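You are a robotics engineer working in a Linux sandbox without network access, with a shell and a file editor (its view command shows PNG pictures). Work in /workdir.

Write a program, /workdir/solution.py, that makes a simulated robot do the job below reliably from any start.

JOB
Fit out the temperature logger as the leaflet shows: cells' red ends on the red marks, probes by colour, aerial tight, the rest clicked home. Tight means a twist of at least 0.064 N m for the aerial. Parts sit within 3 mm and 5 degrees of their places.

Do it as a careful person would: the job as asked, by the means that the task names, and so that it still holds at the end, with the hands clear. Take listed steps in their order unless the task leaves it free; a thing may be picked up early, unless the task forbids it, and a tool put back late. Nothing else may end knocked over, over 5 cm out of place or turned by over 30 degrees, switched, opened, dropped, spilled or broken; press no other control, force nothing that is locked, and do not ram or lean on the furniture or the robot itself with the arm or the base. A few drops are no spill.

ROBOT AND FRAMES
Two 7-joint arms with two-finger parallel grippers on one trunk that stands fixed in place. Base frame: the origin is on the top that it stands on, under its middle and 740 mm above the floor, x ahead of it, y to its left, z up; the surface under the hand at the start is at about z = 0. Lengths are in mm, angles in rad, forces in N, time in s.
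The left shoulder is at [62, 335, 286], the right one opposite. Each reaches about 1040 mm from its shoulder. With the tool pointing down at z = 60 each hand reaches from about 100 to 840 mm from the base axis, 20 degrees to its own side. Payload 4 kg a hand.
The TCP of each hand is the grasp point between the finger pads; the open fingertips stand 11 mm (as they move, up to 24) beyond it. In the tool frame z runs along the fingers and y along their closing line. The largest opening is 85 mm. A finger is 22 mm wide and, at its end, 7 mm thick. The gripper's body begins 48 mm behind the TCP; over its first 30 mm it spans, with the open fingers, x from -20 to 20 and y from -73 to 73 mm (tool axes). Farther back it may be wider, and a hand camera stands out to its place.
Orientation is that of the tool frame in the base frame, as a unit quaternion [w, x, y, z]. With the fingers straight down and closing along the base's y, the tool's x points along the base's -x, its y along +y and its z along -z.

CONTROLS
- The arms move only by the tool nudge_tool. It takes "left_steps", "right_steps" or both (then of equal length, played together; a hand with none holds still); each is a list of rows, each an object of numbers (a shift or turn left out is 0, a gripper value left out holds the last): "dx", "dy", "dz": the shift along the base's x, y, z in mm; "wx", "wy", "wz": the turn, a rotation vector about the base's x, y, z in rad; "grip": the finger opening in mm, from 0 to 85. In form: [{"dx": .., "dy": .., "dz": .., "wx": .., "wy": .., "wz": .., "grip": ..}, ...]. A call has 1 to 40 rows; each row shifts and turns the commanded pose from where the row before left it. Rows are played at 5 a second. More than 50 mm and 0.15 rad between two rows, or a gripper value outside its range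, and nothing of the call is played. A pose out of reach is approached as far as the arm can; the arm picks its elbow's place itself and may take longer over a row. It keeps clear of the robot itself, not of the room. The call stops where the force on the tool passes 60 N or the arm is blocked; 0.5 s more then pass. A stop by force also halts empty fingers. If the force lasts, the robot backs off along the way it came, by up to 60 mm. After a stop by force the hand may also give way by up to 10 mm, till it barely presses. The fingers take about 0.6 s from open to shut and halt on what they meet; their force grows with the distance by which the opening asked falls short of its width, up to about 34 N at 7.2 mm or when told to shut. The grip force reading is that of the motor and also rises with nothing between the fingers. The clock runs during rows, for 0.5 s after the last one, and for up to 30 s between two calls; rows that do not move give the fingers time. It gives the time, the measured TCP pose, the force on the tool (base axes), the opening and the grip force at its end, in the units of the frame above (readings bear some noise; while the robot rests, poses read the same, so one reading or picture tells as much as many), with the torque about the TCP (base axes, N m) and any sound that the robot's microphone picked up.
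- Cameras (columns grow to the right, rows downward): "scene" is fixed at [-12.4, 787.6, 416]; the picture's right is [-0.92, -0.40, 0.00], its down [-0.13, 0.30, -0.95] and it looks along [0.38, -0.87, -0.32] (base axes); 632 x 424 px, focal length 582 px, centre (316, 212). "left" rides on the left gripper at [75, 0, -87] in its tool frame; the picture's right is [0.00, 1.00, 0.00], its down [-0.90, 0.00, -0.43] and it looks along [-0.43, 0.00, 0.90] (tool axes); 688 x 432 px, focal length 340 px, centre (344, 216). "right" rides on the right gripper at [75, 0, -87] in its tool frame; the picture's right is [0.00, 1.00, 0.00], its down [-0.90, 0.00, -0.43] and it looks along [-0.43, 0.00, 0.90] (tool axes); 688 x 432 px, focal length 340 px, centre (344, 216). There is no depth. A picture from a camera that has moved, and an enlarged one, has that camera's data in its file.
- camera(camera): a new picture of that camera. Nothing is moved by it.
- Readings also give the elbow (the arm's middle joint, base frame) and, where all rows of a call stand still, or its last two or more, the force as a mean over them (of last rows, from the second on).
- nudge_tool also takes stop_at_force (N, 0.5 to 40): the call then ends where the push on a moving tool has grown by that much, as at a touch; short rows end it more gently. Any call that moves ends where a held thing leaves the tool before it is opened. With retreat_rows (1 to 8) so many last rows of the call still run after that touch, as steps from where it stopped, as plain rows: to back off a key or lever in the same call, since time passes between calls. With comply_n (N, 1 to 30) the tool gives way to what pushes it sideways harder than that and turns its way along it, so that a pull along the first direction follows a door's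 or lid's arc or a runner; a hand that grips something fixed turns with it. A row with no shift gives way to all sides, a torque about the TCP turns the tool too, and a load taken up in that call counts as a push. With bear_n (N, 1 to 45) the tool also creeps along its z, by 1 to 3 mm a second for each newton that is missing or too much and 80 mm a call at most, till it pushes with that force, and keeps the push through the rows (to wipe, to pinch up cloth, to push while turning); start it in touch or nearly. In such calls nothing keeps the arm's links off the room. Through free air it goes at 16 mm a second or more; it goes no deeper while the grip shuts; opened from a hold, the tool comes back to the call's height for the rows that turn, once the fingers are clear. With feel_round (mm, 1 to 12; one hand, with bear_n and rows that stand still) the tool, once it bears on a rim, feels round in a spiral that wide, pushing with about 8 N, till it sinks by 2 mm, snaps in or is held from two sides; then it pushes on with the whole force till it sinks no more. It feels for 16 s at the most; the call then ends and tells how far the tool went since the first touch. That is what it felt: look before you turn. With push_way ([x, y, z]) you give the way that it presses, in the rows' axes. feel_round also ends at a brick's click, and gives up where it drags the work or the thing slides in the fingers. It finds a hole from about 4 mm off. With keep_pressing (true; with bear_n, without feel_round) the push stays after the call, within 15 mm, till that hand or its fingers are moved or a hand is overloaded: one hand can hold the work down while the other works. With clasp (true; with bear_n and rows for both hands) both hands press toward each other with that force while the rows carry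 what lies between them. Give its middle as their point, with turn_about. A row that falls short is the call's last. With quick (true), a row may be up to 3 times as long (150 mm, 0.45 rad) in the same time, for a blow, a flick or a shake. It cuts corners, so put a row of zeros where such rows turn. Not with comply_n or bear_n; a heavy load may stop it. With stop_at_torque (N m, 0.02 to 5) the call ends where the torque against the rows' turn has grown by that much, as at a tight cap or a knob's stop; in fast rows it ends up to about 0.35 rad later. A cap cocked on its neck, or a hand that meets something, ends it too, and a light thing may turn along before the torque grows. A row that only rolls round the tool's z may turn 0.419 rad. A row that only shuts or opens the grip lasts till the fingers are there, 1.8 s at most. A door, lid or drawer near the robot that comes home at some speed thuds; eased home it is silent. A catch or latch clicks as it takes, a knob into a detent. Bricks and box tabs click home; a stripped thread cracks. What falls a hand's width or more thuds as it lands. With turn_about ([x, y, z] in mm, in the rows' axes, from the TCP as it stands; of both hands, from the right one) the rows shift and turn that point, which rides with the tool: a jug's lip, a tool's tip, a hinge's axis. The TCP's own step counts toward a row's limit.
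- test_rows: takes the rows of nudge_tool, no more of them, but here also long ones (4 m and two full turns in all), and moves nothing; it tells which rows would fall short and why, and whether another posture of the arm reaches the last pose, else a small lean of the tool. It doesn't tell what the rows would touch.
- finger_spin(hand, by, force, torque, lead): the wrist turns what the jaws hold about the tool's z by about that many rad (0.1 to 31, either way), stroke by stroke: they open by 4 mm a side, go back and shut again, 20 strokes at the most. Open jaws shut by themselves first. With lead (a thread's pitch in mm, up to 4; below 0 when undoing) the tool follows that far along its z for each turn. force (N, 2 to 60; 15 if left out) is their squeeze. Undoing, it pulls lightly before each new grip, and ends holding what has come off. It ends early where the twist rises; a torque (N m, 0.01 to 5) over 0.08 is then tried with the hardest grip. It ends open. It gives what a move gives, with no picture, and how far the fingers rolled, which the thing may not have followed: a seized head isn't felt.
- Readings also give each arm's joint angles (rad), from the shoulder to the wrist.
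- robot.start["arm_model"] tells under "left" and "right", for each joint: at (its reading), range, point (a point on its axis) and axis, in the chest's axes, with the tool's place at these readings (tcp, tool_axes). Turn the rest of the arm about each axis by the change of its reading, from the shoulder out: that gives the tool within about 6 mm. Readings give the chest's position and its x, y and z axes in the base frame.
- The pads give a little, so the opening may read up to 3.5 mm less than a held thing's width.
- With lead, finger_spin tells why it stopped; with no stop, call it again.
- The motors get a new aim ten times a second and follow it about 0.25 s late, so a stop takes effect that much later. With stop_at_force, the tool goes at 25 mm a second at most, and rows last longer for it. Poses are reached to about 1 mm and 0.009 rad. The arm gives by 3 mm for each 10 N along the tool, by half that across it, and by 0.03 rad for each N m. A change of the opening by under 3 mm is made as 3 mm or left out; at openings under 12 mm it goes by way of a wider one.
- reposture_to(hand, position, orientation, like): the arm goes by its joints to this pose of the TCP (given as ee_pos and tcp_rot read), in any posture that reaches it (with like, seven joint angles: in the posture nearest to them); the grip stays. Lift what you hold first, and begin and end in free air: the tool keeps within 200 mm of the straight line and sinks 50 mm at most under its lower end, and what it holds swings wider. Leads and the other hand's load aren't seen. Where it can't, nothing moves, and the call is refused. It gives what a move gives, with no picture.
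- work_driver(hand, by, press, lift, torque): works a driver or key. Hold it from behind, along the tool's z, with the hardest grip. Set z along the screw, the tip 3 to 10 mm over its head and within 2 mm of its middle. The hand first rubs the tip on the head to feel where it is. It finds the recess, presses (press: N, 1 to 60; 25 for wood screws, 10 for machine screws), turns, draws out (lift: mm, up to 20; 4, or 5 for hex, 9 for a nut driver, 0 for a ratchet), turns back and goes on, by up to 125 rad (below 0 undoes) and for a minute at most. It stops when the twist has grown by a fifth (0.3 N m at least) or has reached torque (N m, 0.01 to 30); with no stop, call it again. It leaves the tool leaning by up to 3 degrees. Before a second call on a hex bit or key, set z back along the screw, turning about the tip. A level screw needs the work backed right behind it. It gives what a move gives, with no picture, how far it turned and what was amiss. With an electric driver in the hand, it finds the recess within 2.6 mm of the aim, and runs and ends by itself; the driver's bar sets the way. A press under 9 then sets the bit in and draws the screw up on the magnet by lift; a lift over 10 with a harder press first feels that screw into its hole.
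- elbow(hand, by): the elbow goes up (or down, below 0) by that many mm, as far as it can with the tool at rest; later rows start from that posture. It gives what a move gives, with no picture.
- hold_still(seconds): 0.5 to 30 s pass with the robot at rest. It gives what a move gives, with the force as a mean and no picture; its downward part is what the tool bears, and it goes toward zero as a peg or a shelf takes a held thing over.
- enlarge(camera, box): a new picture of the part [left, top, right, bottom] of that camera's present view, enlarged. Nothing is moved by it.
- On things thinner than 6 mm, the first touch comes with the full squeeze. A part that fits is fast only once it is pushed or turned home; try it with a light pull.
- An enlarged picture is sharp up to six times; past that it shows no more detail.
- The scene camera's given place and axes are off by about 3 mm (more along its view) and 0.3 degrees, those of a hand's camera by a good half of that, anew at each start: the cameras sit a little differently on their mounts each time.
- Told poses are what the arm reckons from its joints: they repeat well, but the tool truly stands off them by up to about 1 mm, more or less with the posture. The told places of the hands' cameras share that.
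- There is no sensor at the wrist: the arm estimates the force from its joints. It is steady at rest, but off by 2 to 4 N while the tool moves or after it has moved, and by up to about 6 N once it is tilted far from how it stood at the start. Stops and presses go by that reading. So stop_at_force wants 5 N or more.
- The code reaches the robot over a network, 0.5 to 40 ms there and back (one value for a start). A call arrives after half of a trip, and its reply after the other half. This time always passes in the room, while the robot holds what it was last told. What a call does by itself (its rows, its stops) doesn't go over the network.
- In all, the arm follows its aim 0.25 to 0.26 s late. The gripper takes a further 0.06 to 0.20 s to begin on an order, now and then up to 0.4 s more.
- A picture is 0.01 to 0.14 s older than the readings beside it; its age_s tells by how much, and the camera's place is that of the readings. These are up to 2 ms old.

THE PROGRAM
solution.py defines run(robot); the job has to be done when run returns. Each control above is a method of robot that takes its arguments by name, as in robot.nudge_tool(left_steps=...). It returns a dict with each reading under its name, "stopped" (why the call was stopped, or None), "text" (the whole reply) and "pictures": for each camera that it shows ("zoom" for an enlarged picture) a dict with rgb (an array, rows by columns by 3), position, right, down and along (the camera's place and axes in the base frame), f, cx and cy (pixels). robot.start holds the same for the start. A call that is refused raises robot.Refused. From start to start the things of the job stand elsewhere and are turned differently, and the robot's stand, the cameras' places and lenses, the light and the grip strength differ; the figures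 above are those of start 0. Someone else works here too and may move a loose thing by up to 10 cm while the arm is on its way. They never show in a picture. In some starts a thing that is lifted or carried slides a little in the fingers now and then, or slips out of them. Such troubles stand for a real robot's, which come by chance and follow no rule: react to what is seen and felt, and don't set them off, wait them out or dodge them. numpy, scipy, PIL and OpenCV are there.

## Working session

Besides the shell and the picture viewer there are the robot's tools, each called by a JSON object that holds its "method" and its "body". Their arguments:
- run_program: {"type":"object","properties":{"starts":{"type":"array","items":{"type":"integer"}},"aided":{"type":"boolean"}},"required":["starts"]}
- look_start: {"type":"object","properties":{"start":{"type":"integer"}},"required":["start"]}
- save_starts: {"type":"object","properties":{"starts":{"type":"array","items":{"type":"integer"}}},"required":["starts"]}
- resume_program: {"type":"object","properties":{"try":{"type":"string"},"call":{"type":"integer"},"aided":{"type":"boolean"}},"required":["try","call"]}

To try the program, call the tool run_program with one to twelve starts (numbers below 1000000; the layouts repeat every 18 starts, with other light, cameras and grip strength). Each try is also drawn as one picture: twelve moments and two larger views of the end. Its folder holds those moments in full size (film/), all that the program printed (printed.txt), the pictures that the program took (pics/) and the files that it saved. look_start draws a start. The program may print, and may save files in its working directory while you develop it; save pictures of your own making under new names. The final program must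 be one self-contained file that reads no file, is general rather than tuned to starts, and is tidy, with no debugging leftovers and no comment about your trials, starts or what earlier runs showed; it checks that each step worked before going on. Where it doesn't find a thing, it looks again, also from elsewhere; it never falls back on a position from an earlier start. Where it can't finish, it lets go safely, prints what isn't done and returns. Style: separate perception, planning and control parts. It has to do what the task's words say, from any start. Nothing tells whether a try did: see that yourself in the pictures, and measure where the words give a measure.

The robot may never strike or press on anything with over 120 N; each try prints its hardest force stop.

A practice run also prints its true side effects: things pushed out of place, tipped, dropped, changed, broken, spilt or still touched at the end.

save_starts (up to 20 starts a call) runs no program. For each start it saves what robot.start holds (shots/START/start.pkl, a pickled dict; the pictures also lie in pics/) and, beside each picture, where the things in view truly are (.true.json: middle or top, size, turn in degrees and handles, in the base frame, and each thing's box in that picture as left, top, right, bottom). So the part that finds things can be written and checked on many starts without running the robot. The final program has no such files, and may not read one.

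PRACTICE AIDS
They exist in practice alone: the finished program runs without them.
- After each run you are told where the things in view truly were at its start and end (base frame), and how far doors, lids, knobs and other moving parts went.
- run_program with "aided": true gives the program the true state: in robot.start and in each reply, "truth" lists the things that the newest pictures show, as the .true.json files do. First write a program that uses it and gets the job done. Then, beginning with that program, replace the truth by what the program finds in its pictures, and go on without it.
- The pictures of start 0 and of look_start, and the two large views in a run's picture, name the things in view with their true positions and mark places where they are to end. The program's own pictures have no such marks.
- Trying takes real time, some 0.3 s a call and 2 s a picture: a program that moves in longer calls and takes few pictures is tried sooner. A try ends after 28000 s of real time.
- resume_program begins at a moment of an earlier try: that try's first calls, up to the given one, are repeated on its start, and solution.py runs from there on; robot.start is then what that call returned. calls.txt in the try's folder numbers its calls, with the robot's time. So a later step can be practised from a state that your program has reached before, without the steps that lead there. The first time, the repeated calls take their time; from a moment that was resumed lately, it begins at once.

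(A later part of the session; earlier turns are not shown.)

```bash
cd /workdir && cat src/e_control.py
```

```text
# =====================================================================================
# Control
# =====================================================================================

PRESS_FORCE = 33


class Setback(Exception):
    """A step went wrong in a way that a fresh look and another try may mend."""


class Link:
    """The robot, with its latest readings and a count of the clicks that it has heard."""

    def __init__(self, robot):
        self.robot, self.readings, self.clicks = robot, dict(robot.start), 0

    def call(self, name, **arguments):
        try:
            reply = getattr(self.robot, name)(**arguments)
        except self.robot.Refused as refusal:
            raise Setback(f"{name} was refused: {refusal}") from refusal
        self.readings.update(reply)
        self.clicks += any(sound in str(reply.get("heard")) for sound in ("snap", "click"))
        heard(name, arguments, reply)  # DEV
        return reply


@dataclass
class Load:
    """A part in the fingers: its pose in the tool frame, its width there, and the pose it came from."""
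    part: Thing
    grasp: np.ndarray
    width: float
    origin: np.ndarray


class Arm:
    """The moves of one arm, with its gripper and its camera."""

    OPEN, HIGH, GIVE = 85.0, 380.0, 0.3

    def __init__(self, link, side):
        self.link, self.side, self.camera, self.load = link, side, Camera(), None
        start = link.readings
        self.planner = Planner(side, start["arm_model"][side], np.array(start["chest position"]))
        self.first_view = View(start["pictures"][side], self.camera, self.pose, self.gap)

    def reading(self, name):
        return self.link.readings[f"{self.side}_{name}"]

    @property
    def pose(self):
        w, x, y, z = self.reading("tcp_rot")
        return frame(Rotation.from_quat([x, y, z, w]).as_matrix(), self.reading("ee_pos"))

    @property
    def gap(self):
        return float(np.clip(self.reading("finger_gap"), 0, self.OPEN))

    def cloud(self, *gaps):
        """Points on the hand and on what it holds, in the tool frame."""
        clouds = [HAND_BODY.cloud] + [fingers(round(gap)).cloud for gap in (self.gap, *gaps) if gap is not None]
        if self.load:
            clouds.append(carry(self.load.grasp, self.load.part.kind.cloud))
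        return np.concatenate(clouds)

    def rows(self, path, step=45.0, turn_step=0.14):
        """The rows that lead from where the tool stands through some poses."""
        rows = []
        for before, after in itertools.pairwise([self.pose, *path]):
            change = np.append(after[:3, 3] - before[:3, 3], rotvec(after @ inverse(before)))
            count = max(1, math.ceil(distance(before, after) / step), math.ceil(turn_between(before, after) / turn_step))
            rows += [dict(zip(("dx", "dy", "dz", "wx", "wy", "wz"), (change / count).tolist())) for _ in range(count)]
        return rows

    def play(self, rows, **options):
        """Plays rows, makes sure that the load is still there, and tells why they stopped, if they did."""
        for first in range(0, len(rows), 40):
            stopped = self.link.call("nudge_tool", **{f"{self.side}_steps": rows[first:first + 40]}, **options)["stopped"]
            self.check_load(stopped)
            if stopped:
                return stopped
        return None

    def check_load(self, stopped):
        if self.load and ("left the tool" in str(stopped) or self.gap < 0.4 * self.load.width):
            part, self.load = self.load.part, None
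            part.last_place = self.pose[:3, 3]
            raise Setback(f"the {part.name} slipped out of the fingers")

    def follow(self, path, step=45.0, gap=None):
        """Goes through poses in free air; empty fingers may take a new opening."""
        rows, goal = self.rows(path, step) + [{}, {}], path[-1]
        if gap is not None and not self.load:
            rows[0]["grip"] = float(gap)
        stopped = self.play(rows)
        if not stopped and 4 < distance(self.pose, goal) < 20:
            stopped = self.play(self.rows([goal], 10) + [{}, {}])
        if stopped or distance(self.pose, goal) > 6 or turn_between(self.pose, goal) > 0.06:
            note("short", self.side, stopped, self.pose, goal, self.reading("joint angles"))  # DEV
            self.planner.shunned.append(goal)
            raise Setback(f"the {self.side} arm did not get where it was sent")

    def reaches(self, path):
        """Whether the robot itself finds every pose of a way within reach."""
        rows = self.rows(path[::-1 - len(path) // 38][::-1], 1000, 3)
        reply = self.link.call("test_rows", **{f"{self.side}_steps": rows})
        return "fall short" not in reply["text"]

    def reposture(self, goal):
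        """Goes by the joints, high over the table, into the usual posture over a goal."""
        self.follow([shifted(self.pose, Z * max(0, self.HIGH - self.pose[2, 3]))])
        over = shifted(goal, Z * max(0, self.HIGH - goal[2, 3]))
        reply = self.link.call("reposture_to", hand=self.side, position=over[:3, 3].tolist(),
                               orientation=np.roll(Rotation.from_matrix(over[:3, :3]).as_quat(), 1).tolist(),
                               like=self.planner.kinematics.posture(over)[0].tolist())
        self.check_load(reply["stopped"])

    def travel(self, relief, goal, gap=None):
        """Goes up, across and down to a pose; the fingers go to their new opening on the way across."""
        for goes_first in (self.planner.station(400, 250), goal, None):
            way = self.planner.way(relief, self.reading("joint angles"), self.pose, goal, self.cloud(gap))
            if way and self.reaches(way + [goal]):
                break
            note("no way", self.side, bool(way), goal, self.reading("joint angles"))  # DEV
            if goes_first is None:
                self.planner.shunned.append(goal)
                raise Setback(f"the {self.side} arm has no way to its goal")
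            self.reposture(goes_first)
        if distance(self.pose, way[0]) > 2:
            self.follow(way[:1], 25)
        self.follow(way[1:], gap=gap)
        if distance(self.pose, goal) > 2:
            self.follow([goal], 20)

    def settle(self, goal, tolerance=0.4):
        """Closes in on a pose that is near by."""
        for _ in range(5):
            if distance(self.pose, goal) < tolerance and turn_between(self.pose, goal) < 0.008:
                break
            self.follow([goal], 8)

    def feel_to(self, goal, force=7.0):
        """Goes toward a pose until something is touched, and tells how far it then is."""
        for _ in range(3):
            before = self.pose
            stopped = self.play(self.rows([goal], 2.5) + [{}], stop_at_force=force)
            if not stopped or distance(before, self.pose) < 1.5:
                break
        return distance(self.pose, goal)

    def push_down(self, force, rows=8, **options):
        """Bears down with a force, and takes the push off again."""
        self.play([{} for _ in range(rows)], bear_n=force, push_way=[0, 0, -1], **options)
        note("bore", self.pose, self.reading("contact_force"))  # DEV
        self.play([{"dz": self.GIVE * max(0.0, self.reading("contact_force")[2] - 2)}, {}, {}])

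    def grip(self, gap):
        if gap > 0:
            self.load = None
        self.play([{"grip": float(gap)}, {}, {}])

    def held(self):
        return self.load and Thing(self.load.part.name, self.load.part.kind, self.pose @ self.load.grasp)

    def look(self, target=None, width=None):
        """A view of the hand's camera, enlarged so that it spans a width round the target."""
        if target is None:
            picture = self.link.call("camera", camera=self.side)["pictures"][self.side]
        else:
            view = self.first_view
            size = np.array(view.rgb.shape[1::-1])
            target = carry(view.tool @ inverse(self.pose), target)
            half = np.clip(width * view.scale(target) / size[0], 1 / 6, 0.99) * size / 2
            middle = np.clip(view.project(target), half, size - half)
            box = np.append(middle - half, middle + half).round().astype(int).tolist()
            picture = self.link.call("enlarge", camera=self.side, box=box)["pictures"]["zoom"]
        return View(picture, self.camera, self.pose, self.gap, self.held())


class Job:
    """Fits the parts one after the other, and checks each."""

    ATTEMPTS = 12
    SURVEYS = ([(320, 40), (320, 280), (320, 520)], [(400, 0), (380, 200), (300, 420)])

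    def __init__(self, robot):
        self.link, self.scene = Link(robot), Scene()
        self.arms = {side: Arm(self.link, side) for side in ("right", "left")}
        self.planners = [arm.planner for arm in self.arms.values()]
        self.arm = self.arms["left"]
        self.surveys = itertools.cycle(self.SURVEYS)
        self.presses = collections.Counter()
        self.missed_at = {}

    # ----- getting about

    def relief(self, *without):
        if self.scene.leaflet.pose is None:
            return Relief([self.scene.stand, Thing("unknown", UNKNOWN, np.eye(4))])
        return Relief(self.scene.obstacles(*without))

    def park(self):
        """Takes the working arm out of the way."""
        home = self.arm.planner.station(320, 520)
        if distance(self.arm.pose, home) > 10:
            self.arm.travel(self.relief(), home, Arm.OPEN)
        return True

    def use(self, side):
        """Makes one arm the working one."""
        if self.arm.side != side:
            self.park()
            self.arm = self.arms[side]
        return self.arm

    def use_nearer(self, place):
        return self.use("left" if place[1] > 70 else "right" if place[1] < -70 else self.arm.side)

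    # ----- looking

    def survey(self):
        """Views of the whole table from both arms."""
        views, stations, relief = [], next(self.surveys), self.relief()
        for side in self.arms:
            arm, taken = self.use(side), []
            for station in stations:
                arm.travel(relief, arm.planner.station(*station), Arm.OPEN)
                taken.append(arm.look())
            arm.camera.balance(taken)
            views += taken
        return views

    def look_at(self, target, height, width, tried=()):
        """Views of a place from three sides, by the working arm or else by the other."""
        relief = self.relief()
        for side in sorted(self.arms, key=lambda side: side != self.arm.side):
            poses = self.arms[side].planner.lookouts(relief, self.arms[side].pose, target, height, tried)
            if poses:
                arm, views = self.use(side), []
                for pose in poses:
                    arm.travel(relief, pose, Arm.OPEN)
                    views.append(arm.look(target, width))
                return views
        raise Setback("there is no place to look from")

    def calibrate(self, side):
        arm, views = self.use(side), []
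        for _ in range(4):
            views += self.look_at(self.scene.case.pose[:3, 3], 250, 420, [view.tool for view in views])
            if len(views) > 3 and self.scene.calibrate(arm.camera, views[-6:]):
                return
        raise Setback("the case doesn't look as it should")

    def take_stock(self):
        """Finds the case, the leaflet, the boards and the parts."""
        scene, views = self.scene, self.survey()
        if not (scene.find(scene.case, views) and scene.find(scene.leaflet, views)):
            raise Setback("the case and the leaflet are not both to be seen")
        for side in ("left", "right"):
            self.calibrate(side)
        for thing in scene.loose():
            if DARK not in thing.kind.keys[0]:
                scene.find(thing, views)
        for board in scene.boards:
            if board.pose is not None:
                self.look_round(board.middle)
        return True

    def look_round(self, place, tried=()):
        """Checks all that is round a place, and searches there for things that are missing."""
        self.use_nearer(place)
        views = self.look_at(place * (1, 1, 0), 340, 620, tried)
        self.scene.review(views)
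        for thing in self.scene.loose():
            if thing.pose is None:
                self.scene.find(thing, views, place, 190, 0.8)
        return views

    def look_closely(self, thing, tried):
        """Measures a thing and checks what lies near it; tells whether the thing is there."""
        scene, radius = self.scene, thing.kind.radius
        on_case = distance(thing.pose, scene.case.pose) < 130
        if not on_case:
            self.use_nearer(thing.middle)
        views = self.look_at(thing.middle, 160 + 1.4 * radius, 3.2 * radius + 90, tried)
        tried.append(views[0].tool)
        if on_case and not scene.track(scene.case, views):
            self.find_case()
            views = self.look_at(thing.middle, 160 + 1.4 * radius, 3.2 * radius + 90, tried)
        if thing.fast and scene.track(thing, views) or scene.find(thing, views, thing.middle, 60):
            scene.review(views, thing)
            thing.doubtful = False
            return True
        scene.phantoms.append(Thing("phantom", thing.kind, thing.pose))
        scene.lose(thing)
        return False

    def examine(self, thing):
        """Makes sure of a thing's pose; if it isn't where it was, looks round there, then everywhere."""
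        scene, tried = self.scene, []
        if thing.pose is not None and self.look_closely(thing, tried):
            return
        scene.phantoms.clear()
        place, sides = thing.last_place, []
        for wide in (False, False, True, True):
            if wide:
                views = self.survey()
                scene.review(views)
                scene.find(thing, views, proof=0.6)
            elif place is not None:
                sides.append(self.look_round(place, sides)[0].tool)
            if thing.pose is not None and self.look_closely(thing, tried):
                scene.phantoms.clear()
                return
        raise Setback(f"the {thing.name} is not to be seen")

    def find_case(self):
        """Makes sure of the case's pose, wherever it has gone."""
        scene, tried = self.scene, []
        for _ in range(2):
            views = self.look_at(scene.case.pose[:3, 3], 330, 620, tried)
            tried.append(views[0].tool)
            if scene.track(scene.case, views) or scene.find(scene.case, views):
                return views
        if not scene.find(scene.case, self.survey()):
            raise Setback("the case is not to be seen")
        return self.look_at(scene.case.pose[:3, 3], 330, 620)

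    # ----- handling

    def check_part(self, part):
        """A last look at a part from just over it. One that is twice measured alike counts as there."""
        view = self.arm.look(part.middle, 3 * part.kind.radius + 40)
        if not self.scene.track(part, [view], leeway((3, 3, 0.1), (0.002, 0.002, 0.02)), 0.8):
            before, self.missed_at[part] = self.missed_at.get(part), part.pose
            if before is None or mismatch(part.kind, before, part.pose) > 5:
                raise Setback(f"the {part.name} is no longer where it was")

    def pick(self, part, move):
        arm, kind, relief = self.use(move.side), part.kind, self.relief()
        planned, tool = part.pose, move.pick.tool
        grasp = inverse(tool) @ planned
        tips = carry(tool, Z * tip_reach(move.width))
        height = max(30, carry(planned, kind.corners)[:, 2].max() + 14 - tips[2])
        hover = shifted(tool, tool[:3, 2] * height / tool[2, 2])
        hover = shifted(hover, Z * max(0, 10 - relief.room(carry(hover, arm.cloud(move.pick.gap)), 6)))
        arm.travel(relief, hover, move.pick.gap)
        self.check_part(part)
        tool = kind.nearest_twin(part.pose, planned) @ inverse(grasp)
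        above = shifted(tool, way_out(tool) * height)
        if distance(arm.pose, above) > 8:
            arm.travel(relief, above)
        arm.settle(above, 0.6)
        if arm.feel_to(shifted(tool, way_out(tool) * 2)) > 3:
            arm.follow([above], 10)
            raise Setback(f"something is in the way of the fingers at the {part.name}")
        arm.feel_to(tool)
        note("pick at", part, inverse(tool) @ arm.pose, arm.reading("contact_force"))  # DEV
        arm.grip(0)
        note("gripped", arm.gap, move.width)  # DEV
        if not move.width - 4 < arm.gap < move.width + 2.5:
            arm.grip(move.pick.gap)
            arm.follow([above], 10)
            raise Setback(f"the fingers did not close on the {part.name} as they should")
        arm.load = Load(part, squared(inverse(arm.pose) @ tool, grasp, kind), move.width, tool @ grasp)
        self.scene.lose(part)
        self.presses[part] = 0
        arm.follow([shifted(arm.pose, Z * 22)], 6)

    def put_down(self, hold):
        arm, load, over = self.arm, self.arm.load, shifted(hold.tool, Z * 20)
        arm.travel(self.relief(), over)
        arm.settle(over, 0.8)
        arm.feel_to(shifted(hold.tool, -Z), 5)
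        self.scene.place(load.part, arm.pose @ load.grasp)
        arm.grip(hold.gap)

    def put_for(self, goals, like):
        load = self.arm.load
        return best_put(self.arm.planner, self.relief(), load.part.kind, load.grasp, load.width, goals, like)

    def let_go(self):
        """Puts what a hand still holds back where it came from, or else on the bare table."""
        for arm in self.arms.values():
            if arm.load:
                load = self.use(arm.side).load
                back = Hold(load.origin @ inverse(load.grasp), load.width + PLAYS[-1][0], 0)
                spots = itertools.chain(*parking_poses(self.relief(), load.part.kind))
                self.put_down(self.put_for([load.origin], back.tool) or self.put_for(spots, arm.pose) or back)

    def aim(self):
        """Measures the part in the fingers and the case under it; tells whether the case is there."""
        arm, scene, load = self.arm, self.scene, self.arm.load
        held = arm.held()
        views = [arm.look(), arm.look((held.middle + scene.seat(load.part)[:3, 3]) / 2, 3 * held.kind.radius + 30)]
        scene.regauge(held, views[1:])
        load.grasp = inverse(arm.pose) @ held.pose
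        for view in views:
            view.hand[1:] = [held]
        return scene.track(scene.case, views, leeway((5, 5, 0.3), (0.001, 0.001, 0.05)), 0.8)

    def deliver(self, put):
        """Takes the load to its seat; if it has slid, or the case has moved, or it misses, aims anew."""
        arm, load = self.arm, self.arm.load
        part, kind = load.part, load.part.kind
        for _ in range(4):
            hover = shifted(put.tool, Z * (kind.handling.depth + 16))
            arm.travel(self.relief(), hover)
            aimed = self.aim()
            if not aimed:
                self.find_case()
                self.use(arm.side)
            seat = self.scene.seat(part)
            tool = kind.nearest_twin(seat, put.tool @ load.grasp) @ inverse(load.grasp)
            note("aim", inverse(put.tool) @ tool)  # DEV
            if distance(tool, put.tool) > 3.5 or turn_between(tool, put.tool) > 0.05:
                put = self.put_for([seat], tool)
                if put is None:
                    break
                aimed = aimed and distance(put.tool, tool) < 2 and distance(hover, tool) < kind.handling.depth + 28
            if aimed and self.insert(tool):
                part.pose = seat
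                return arm.grip(put.gap)
        raise Setback(f"the {part.name} could not be brought into its seat")

    def insert(self, tool):
        """Lowers the load and pushes or screws it home; tells whether it may be let go there."""
        arm, part = self.arm, self.arm.load.part
        handling, clicks = part.kind.handling, self.link.clicks
        arm.settle(shifted(tool, Z * (handling.depth + 8)), 1.0)
        arm.settle(shifted(tool, Z * (handling.depth + 2.5)), 0.3)
        arm.feel_to(tool, 5)
        note("touch", arm.pose[:3, 3] - tool[:3, 3], arm.reading("contact_force"))  # DEV
        if part.kind is AERIAL:
            part.pose = self.scene.seat(part)
            part.fast = self.screw_down()
            return True
        arm.push_down(handling.force)
        note("pushed", arm.pose[:3, 3] - tool[:3, 3], arm.reading("contact_force"), self.link.clicks - clicks)  # DEV
        if self.link.clicks == clicks and arm.pose[2, 3] - tool[2, 3] > 3:
            arm.push_down(handling.force, 3, feel_round=3)
            note("felt", arm.pose[:3, 3] - tool[:3, 3], arm.reading("contact_force"), self.link.clicks - clicks)  # DEV
        part.fast = self.link.clicks > clicks
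        if part.fast or arm.pose[2, 3] - tool[2, 3] < 0.6 * handling.depth:
            return True
        arm.follow([shifted(arm.pose, Z * 20)], 5)
        return False

    def screw_down(self):
        """Turns the aerial between the fingers until it is tight, and tells whether it is."""
        arm = self.arm
        arm.load = None
        for _ in range(6):
            reply = self.link.call("finger_spin", hand=arm.side, by=31, force=15, torque=0.08, lead=1.0)
            note("spin", reply["stopped"], reply.get("fingers rolled"), arm.pose[2, 3], arm.reading("wrist_torque"))  # DEV
            if reply["stopped"]:
                break
        return "twist" in str(reply["stopped"])

    def drive_home(self, part):
        """Presses a part that stands in its seat home with the fingertips, or screws it down."""
        self.presses[part] += 1
        standing = shifted(self.scene.seat(part), Z * self.scene.misfit(part)[1])
        choice = best_press(self.planners, self.relief(part), part.kind, standing)
        if choice is None:
            raise Setback(f"there is no room for the fingers over the {part.name}")
        arm, hold = self.use(choice[0]), choice[1]
        over = shifted(hold.tool, Z * (15 if hold.gap == 0 else part.kind.corners[:, 2].max()))
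        arm.travel(self.relief(), over, hold.gap)
        arm.settle(over)
        if part.kind is AERIAL:
            arm.feel_to(hold.tool)
            part.fast = self.screw_down()
        else:
            arm.feel_to(shifted(hold.tool, -Z * 4), 5)
            arm.push_down(PRESS_FORCE)
            note("pressed", part, arm.pose[:3, 3] - hold.tool[:3, 3])  # DEV
            part.fast = True
        arm.follow([over], 10)

    # ----- the job

    def fit_step(self, part):
        """Looks at a part and does the next thing that it needs; tells whether it is fitted."""
        scene = self.scene
        for other in scene.loose():
            if other.doubtful and other is not part:
                with contextlib.suppress(Setback):
                    self.examine(other)
                other.doubtful = False
        self.examine(part)
        sideways, upward, turn = scene.misfit(part)
        note("misfit", part.name, sideways, upward, turn, part.fast)  # DEV
        if part.fast and sideways < 3 and upward < 2.5 and turn < 0.08:
            part.fitted, part.pose = True, scene.seat(part)
        elif sideways < 3.5 and turn < 0.2 and upward < part.kind.handling.depth and self.presses[part] < 2:
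            self.drive_home(part)
        else:
            move = next_move(self.planners, self.relief(part), part, scene.seat(part))
            if move is None:
                raise Setback(f"there is no room to take hold of the {part.name}")
            note("move", part.name, move)  # DEV
            self.pick(part, move)
            if np.allclose(move.goal, scene.seat(part)):
                self.deliver(move.put)
            else:
                self.put_down(move.put)
        return part.fitted

    def inspect(self):
        """Looks the logger over; a part that doesn't show in its seat counts as not fitted."""
        scene, views = self.scene, self.find_case()
        for part in scene.parts:
            shown = scene.showing(part, views)
            if shown and not scene.track(part, shown, leeway((1, 1, 1), (0.01, 0.01, 0.01)), 0.8):
                part.fitted = False
        return True

    def persist(self, step):
        """Repeats a step until it is done, and tells whether it is."""
        for _ in range(self.ATTEMPTS):
            try:
                self.let_go()
                if step():
                    return True
            except Setback as setback:
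                print(f"Setback: {setback}.")
        return False

    def fit_all(self):
        """Fits the parts that are not yet fitted, in their order; stops at one that can't be."""
        return all(part.fitted or self.persist(functools.partial(self.fit_step, part)) for part in self.scene.parts)

    def run(self):
        if self.persist(self.take_stock) and self.fit_all() and self.persist(self.inspect):
            self.fit_all()
        self.persist(self.park)
        missing = [part.name for part in self.scene.parts if not part.fitted]
        print(f"Not fitted: {', '.join(missing)}." if missing else "All parts are fitted.")


def run(robot):
    Job(robot).run()
```

```bash
cd /workdir && sed -n 1,330p src/c_perception.py
```

```text
# =====================================================================================
# Perception
# =====================================================================================

HUES = {RED: (357, 9, 14), ORANGE: (19, 8, 13), YELLOW: (42, 10, 15), GREEN: (138, 22, 32),
        TEAL: (189, 12, 20), PURPLE: (276, 22, 34)}


def likeness(pixels):
    """How well pixels fit each colour, from 0 to 1. The fourth channel is the light round about."""
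    red, green, blue, around = np.moveaxis(pixels, -1, 0)
    hue, saturation, value = cv2.split(cv2.cvtColor(pixels[..., :3].copy(), cv2.COLOR_RGB2HSV))
    vivid = ramp(saturation * value / (value + 15), 0.33, 0.52)
    warmth = (red - blue) / (red + blue + 20) - 0.125 * np.log((value + 1) / 130)
    greenness = (green - 0.7 * red - 0.3 * blue) / (value + 20)
    relative = (value + 10) / (around + 10)
    like = np.empty((12, *value.shape), np.float32)
    for colour, (middle, inner, outer) in HUES.items():
        like[colour] = vivid * ramp(np.abs((hue - middle + 180) % 360 - 180), outer, inner)
    dark = np.maximum(ramp(value, 45, 25), ramp(relative, 0.75, 0.5) * ramp(value, 115, 75))
    like[DARK] = dark * (1 - like[RED:].max(0))
    like[WHITE] = like[PRINT] = ramp(relative, 0.85, 1.15) * (1 - vivid)
    like[SCREEN] = ramp(greenness, 0.02, 0.06) * (1 - vivid) * (1 - dark)
    like[BEIGE] = ramp(warmth, 0.03, 0.09) * (1 - vivid) * (1 - like[SCREEN]) * (1 - dark)
    like[PLAIN] = 0.7 - 0.4 * vivid
    return like


class Camera:
    """What has been learnt about one hand's camera: its colour cast and its error of mounting."""

    def __init__(self):
        self.cast = np.ones(3, np.float32)
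        self.error = np.eye(4)

    def balance(self, views):
        """Takes the middle colour of the table top for grey."""
        pixels = np.concatenate([view.rgb[:270:4, 120:560:4].reshape(-1, 3) for view in views])
        pixels = pixels[(pixels.mean(1) > 60) & (pixels.max(1) < 235)].astype(np.float32)
        if len(pixels):
            self.cast = np.median(pixels / pixels.mean(1, keepdims=True), axis=0)


class View:
    """One picture of a hand's camera, with the place of the camera, the fingers and their load."""

    def __init__(self, picture, camera, tool, gap, held=None):
        self.rgb, self.camera, self.focal = picture["rgb"], camera, picture["f"]
        self.centre = np.array([picture["cx"], picture["cy"]]) - 0.5
        self.told = frame(np.transpose([picture[k] for k in ("right", "down", "along")]),
                          picture["position"])
        self.tool = tool
        self.hand = [Thing("fingers", fingers(round(gap)), tool)] + ([held] if held else [])

    @property
    def pose(self):
        return self.told @ self.camera.error

    def project(self, points):
        pose = self.pose
        local = (points - pose[:3, 3]) @ pose[:3, :3]
        return self.centre + self.focal * local[..., :2] / np.maximum(local[..., 2:], 1)

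    def contains(self, places, margin=0):
        return np.all((places > margin) & (places < np.array(self.rgb.shape[1::-1]) - 1 - margin), -1)

    def scale(self, points):
        """Pixels to the millimetre at the points."""
        return self.focal / np.maximum((points - self.pose[:3, 3]) @ self.pose[:3, 2], 1)

    def pixels(self):
        colours = cv2.GaussianBlur(self.rgb / self.camera.cast, (0, 0), 0.6)
        small = cv2.resize(colours.max(2), None, fx=1 / 8, fy=1 / 8, interpolation=cv2.INTER_AREA)
        around = cv2.GaussianBlur(small, (0, 0), 25 * self.focal / max(self.told[2, 3], 150) / 8)
        return np.dstack([colours, cv2.resize(around, self.rgb.shape[1::-1])])

    def colours(self):
        half = cv2.resize(self.pixels, None, fx=0.5, fy=0.5, interpolation=cv2.INTER_AREA)
        like, grey = likeness(half), half[..., :3].mean(2)
        lines = ramp(cv2.morphologyEx(grey, cv2.MORPH_BLACKHAT, disc(2)) / (grey + 30), 0.06, 0.15)
        like[PRINT] = ramp(cv2.GaussianBlur(lines, (0, 0), 6), 0.01, 0.07)
        glare = ramp(half[..., :3].min(2), 190, 230)
        return np.maximum(2 * like - 1, 0.8 * glare - 1).astype(np.float16)

    def shadow(self, solids, pose):
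        """The part of the half-size picture that the solids cover."""
        mask = np.zeros(self.colours.shape[1:], np.uint8)
        for solid in solids:
            points = carry(pose, solid.corners if solid.radius < 100 else solid.wires(40))
            points = points[self.scale(points) < self.focal / 15]
            if len(points) > 2:
                corners = (self.project(points) / 2).round().astype(np.int32)
                cv2.fillConvexPoly(mask, cv2.convexHull(corners), 1)
        return cv2.dilate(mask, disc(2)) > 0

    def evidence(self, palette, others):
        """For each colour, a half-size map from -1 to 1 that leaves out what others account for."""
        screens = self.hand + [thing for thing in others if thing.kind in (LEAFLET, STAND)]
        unseen = np.any([self.shadow(thing.kind.solids, thing.pose) for thing in screens], axis=0)
        maps = np.where(unseen, 0, self.colours[palette]).astype(np.float32)
        for colour, shown in zip(palette, maps):
            for thing in others:
                alike = [solid for solid in thing.kind.solids if colour in (solid.colour, PRINT)]
                taken = self.shadow(alike, thing.pose)
                if colour == DARK and thing.kind in SHADES:
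                    taken |= self.shadow(SHADES[thing.kind], thing.pose)
                shown[taken] = np.minimum(shown[taken], -0.2)
            if colour == DARK:
                np.minimum(shown, 0.5, out=shown)
        maps[:, [0, -1]] = maps[:, :, [0, -1]] = 0
        return maps


class Search:
    """A rough search for one kind of thing, by where its colours show in several views."""

    def __init__(self, kind, views, others):
        self.kind, self.views = kind, views
        self.palette, self.codes = np.unique(kind.flecks[3], return_inverse=True)
        self.maps = [view.evidence(self.palette, others) for view in views]
        self.random = np.random.default_rng(0)

    @staticmethod
    def _cells(view, maps, points):
        places = (view.project(points) / 2 + 0.25).astype(np.int32)
        return np.clip(places[..., 1], 0, maps.shape[1] - 1), np.clip(places[..., 0], 0, maps.shape[2] - 1)

    def score(self, poses):
        """The area over which each pose agrees with the pictures, less that where it doesn't."""
        if len(poses) > 300:
            return np.concatenate([self.score(poses[i:i + 300]) for i in range(0, len(poses), 300)])
        points, normals, areas, _ = self.kind.flecks
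        turned_back = poses[:, :3, :3].transpose(0, 2, 1)
        places = points @ turned_back + poses[:, None, :3, 3]
        total = np.zeros(len(poses))
        for view, maps in zip(self.views, self.maps):
            eyes = (turned_back @ (view.pose[:3, 3] - poses[:, :3, 3])[..., None])[..., 0]
            facing = np.maximum(unit(eyes - self.kind.centre) @ normals.T, 0)
            total += (facing * maps[(self.codes, *self._cells(view, maps, places))]) @ areas
        return total - np.abs(total) * ramp(self._lowest(poses), -3, -15)

    def _lowest(self, poses):
        return (poses[:, 2, :3] @ self.kind.corners.T).min(1) + poses[:, 2, 3]

    def peaks(self, key, low, high):
        """The places between two corners where the key colours stand out in most views."""
        grain = max(np.median(np.ptp(solid.corners, axis=0)) / 3
                    for solid in self.kind.solids if solid.colour in key)
        step = max(grain / 2, (high - low)[:2].max() / 250)
        grid = np.stack(np.meshgrid(*(np.arange(a, b, d) for a, b, d in zip(
            low, high, (step, step, 9))), indexing="ij"), -1)
        shown = np.array([maps[np.isin(self.palette, key)].max(0)[self._cells(view, maps, grid)]
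                          for view, maps in zip(self.views, self.maps)])
        votes = np.maximum(shown, 0).sum(0) ** 2 / (1 + np.abs(shown).sum(0))
        near, far = (gaussian_filter(votes, (size / step, size / step, 0.7), mode="nearest")
                     for size in (grain, 3 * grain))
        votes = near - 0.8 * far
        best = votes.max(2)
        rows, columns = np.nonzero((best >= cv2.dilate(best, disc(3))) & (best > 0.02 * best.max()))
        order = np.argsort(-best[rows, columns])[:8 if DARK in key else 4]
        return [grid[i, j, votes[i, j].argmax()] for i, j in zip(rows[order], columns[order])]

    def guesses(self, key, place):
        """Every way of lying that puts the key colours on the place."""
        points, normals, areas, colours = self.kind.flecks
        poses = []
        for rest in self.kind.rests:
            weights = areas * np.isin(colours, key) * np.maximum(normals @ rest[2] + 0.5, 1e-6)
            anchor = weights @ points / weights.sum()
            spun = self.kind.is_round and abs(rest[2, 2]) > 0.9
            count = 1 if spun else 24 if self.kind.level is None else 72
            for yaw in np.arange(count) * math.tau / count:
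                rotation = rot(Z * yaw) @ rest
                poses.append(frame(rotation, place - rotation @ anchor))
        return poses

    def climb(self, poses, widths, tries):
        """Improves poses by trying small random changes of them."""
        freedom = np.array([1, 1, 1, 1, 1, 1] if self.kind.level is None else [1, 1, 0, 0, 0, 1])
        sizes = freedom * np.repeat([1, 1 / self.kind.radius], 3) * max(1, self.kind.radius / 60)
        for width in widths:
            changes = self.random.normal(size=(len(poses), tries, 6)) * sizes * width
            changes[:, 0] = 0
            trials = changed(np.repeat(poses, tries, 0), changes.reshape(-1, 6), self.kind.centre)
            order = np.argsort(-self.score(trials).reshape(-1, tries))[:, :tries // 8, None]
            poses = changed(poses, np.take_along_axis(changes, order, 1).mean(1), self.kind.centre)
        return poses

    def distinct(self, poses, count):
        """The best of the poses, no two of them alike."""
        poses, chosen = poses[np.argsort(-self.score(poses))], []
        while len(poses) and len(chosen) < count:
            chosen.append(poses[0])
            poses = poses[mismatch(self.kind, poses[0], poses) > 0.35 * self.kind.radius]
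        return np.array(chosen)

    def best(self, guesses, count):
        poses = np.array(guesses)
        if self.kind.level is None:
            poses[:, 2, 3] -= np.minimum(self._lowest(poses), 0)
        else:
            poses[:, 2, 3] = self.kind.level
        for share, widths, tries in ((8, (6, 4), 24), (2, (4, 3, 2, 1.5, 1), 40)):
            poses = self.climb(self.distinct(poses, share * count), widths, tries)
        return self.distinct(poses, count)


def changed(poses, changes, pivot):
    """Each pose after its change: a shift, and a turn about a point of its own frame."""
    after = poses.copy()
    after[:, :3, :3] = Rotation.from_rotvec(changes[:, 3:]).as_matrix() @ poses[:, :3, :3]
    after[:, :3, 3] += changes[:, :3] + (poses - after)[:, :3, :3] @ pivot
    return after


def mismatch(kind, pose, others):
    """About how far the points of a thing lie apart in two poses, its symmetry allowed for."""
    relative = inverse(pose) @ others
    cosine = relative[..., 2, 2] if kind.is_round else np.max(
        [np.trace(relative @ twin, axis1=-2, axis2=-1) / 2 - 1 for twin in kind.twins], axis=0)
    apart = relative[..., :3, :] @ np.append(kind.centre, 1) - kind.centre
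    return np.linalg.norm(apart, axis=-1) + 0.7 * kind.radius * np.arccos(np.clip(cosine, -1, 1))


def first_met(things, eye, points):
    """The distance and colour of what lies first on the lines from the eye through the points."""
    directions = unit(points - eye)
    reach, colour = np.full(len(points), np.inf), np.full(len(points), NOTHING)
    for thing in things:
        hit, met = thing.kind.cast(carry(inverse(thing.pose), eye), directions @ thing.pose[:3, :3])
        colour = np.where(hit < reach, met, colour)
        reach = np.minimum(hit, reach)
    return reach, colour


class Outline:
    """The edges that a thing in a given pose should show in a view."""

    def __init__(self, kind, pose, view, others):
        eye = view.pose[:3, 3]
        spacing = max(min(kind.radius / 22, 3), 2 / view.scale(carry(pose, kind.centre)))
        pieces = []
        for solid in kind.solids:
            points, edges = solid.outline(carry(inverse(pose), eye), spacing)
            points, centre = carry(pose, points), carry(pose, solid.centre)
            outward = unit(np.cross(edges @ pose[:3, :3].T, points - eye))
            outward *= np.sign(np.einsum("ij,ij->i", outward, points - centre))[:, None]
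            pieces.append((points, outward, np.full(len(points), solid.colour)))
        points, outward, inside = (np.concatenate(column) for column in zip(*pieces))
        framed = view.contains(view.project(points), 4)
        points, outward, inside = points[framed], outward[framed], inside[framed]
        probes = np.concatenate([points - 0.3 * outward, points + 0.6 * outward])
        own, own_colour = (v.reshape(2, -1) for v in first_met([Thing("", kind, pose)], eye, probes))
        others = [thing for thing in view.hand if thing.kind is not kind] + others
        met, colour = (v.reshape(2, -1) for v in first_met(others, eye, probes))
        reach = np.linalg.norm(points - eye, axis=1)
        outside = np.where(own[1] < met[1] + 2, own_colour[1],
                           np.where(colour[1] == inside, inside, NOTHING))
        keep = ((own_colour[0] == inside) & (own[0] > reach - 5) & (met.min(0) > reach - 4)
                & (outside != inside))
        self.view, self.spacing = view, spacing
        self.points, self.outward = points[keep], outward[keep]
        self.inside, self.outside = inside[keep], outside[keep]

    def match(self, reach):
        """For each point the three best edges within the reach: how far outward, and how good."""
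        if not len(self.points):
            return np.zeros((0, 3)), np.zeros((0, 3))
        view, index = self.view, np.arange(len(self.points))
        places = view.project(self.points)
        along = unit(view.project(self.points + np.cross(
            self.outward, unit(self.points - view.pose[:3, 3]))) - places)
        across = along[:, ::-1] * (1, -1)
        scale = np.einsum("ij,ij->i", view.project(self.points + self.outward) - places, across)
        across, scale = across * np.sign(scale)[:, None], np.maximum(np.abs(scale), 1e-3)
        half = math.ceil(reach * np.median(scale)) + 1
        steps = np.arange(-half - 3, half + 4)
        lines = (places[:, None] + steps[:, None] * across[:, None]).astype(np.float32)
        profile = sum(cv2.remap(view.pixels, lines + (side * along[:, None]).astype(np.float32), None,
                                cv2.INTER_LINEAR, borderMode=cv2.BORDER_REPLICATE)
                      for side in (-1.5, 0, 1.5)) / 3
        slope = np.linalg.norm(profile[:, 4:-2, :3] - profile[:, 2:-4, :3], axis=2)
        contrast = slope / (profile[:, 3:-3, :3].mean(2) + 25)
        like = likeness(profile)
        inner = like[self.inside, index]
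        outer = np.where((self.outside > PRINT)[:, None], like[self.outside, index],
                         np.where((self.inside == PLAIN)[:, None], 1, 1 - inner))
        quality = (contrast / (contrast + 0.15) * (0.1 + 0.9 * inner[:, :-6])
                   * (0.3 + 0.7 * outer[:, 6:]))
        padded = np.pad(slope, ((0, 0), (1, 1)), constant_values=1e6)
        quality *= (slope >= padded[:, :-2]) & (slope > padded[:, 2:])
        best, index = np.argsort(-quality, axis=1)[:, :3], index[:, None]
        before, at, after = (padded[index, best + k] for k in range(3))
        fine = np.clip((after - before) / np.maximum(4 * at - 2 * before - 2 * after, 1e-6), -0.5, 0.5)
        return (steps[3:-3][best] + fine) / scale[:, None], quality[index, best]


@dataclass
class Sighting:
    """A pose with its support: how well the edges in sight bear it out, and how long they are."""
    pose: np.ndarray
    support: float
    length: float

    @property
    def merit(self):
        return (self.support - 0.2) * self.length


def judge(kind, pose, views, others):
    total = length = 0.0
    for view in views:
        outline = Outline(kind, pose, view, others)
        tolerance = 0.5 + 1 / view.scale(carry(pose, kind.centre))
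        offsets, quality = outline.match(1.5 * tolerance)
        total += outline.spacing * (quality / (1 + (offsets / tolerance) ** 4)).max(1).sum()
        length += outline.spacing * len(offsets)
    return Sighting(pose, total / max(length, 2 * kind.radius), length)


def leeway(shifts, turns, axes=None):
    """The stiffness with which a fit is held to its first guess, from how far off that may be."""
    axes = np.kron(np.eye(2), np.eye(3) if axes is None else axes[:3, :3])
    return axes @ np.diag(np.concatenate([shifts, turns]) ** -2.0) @ axes.T
```

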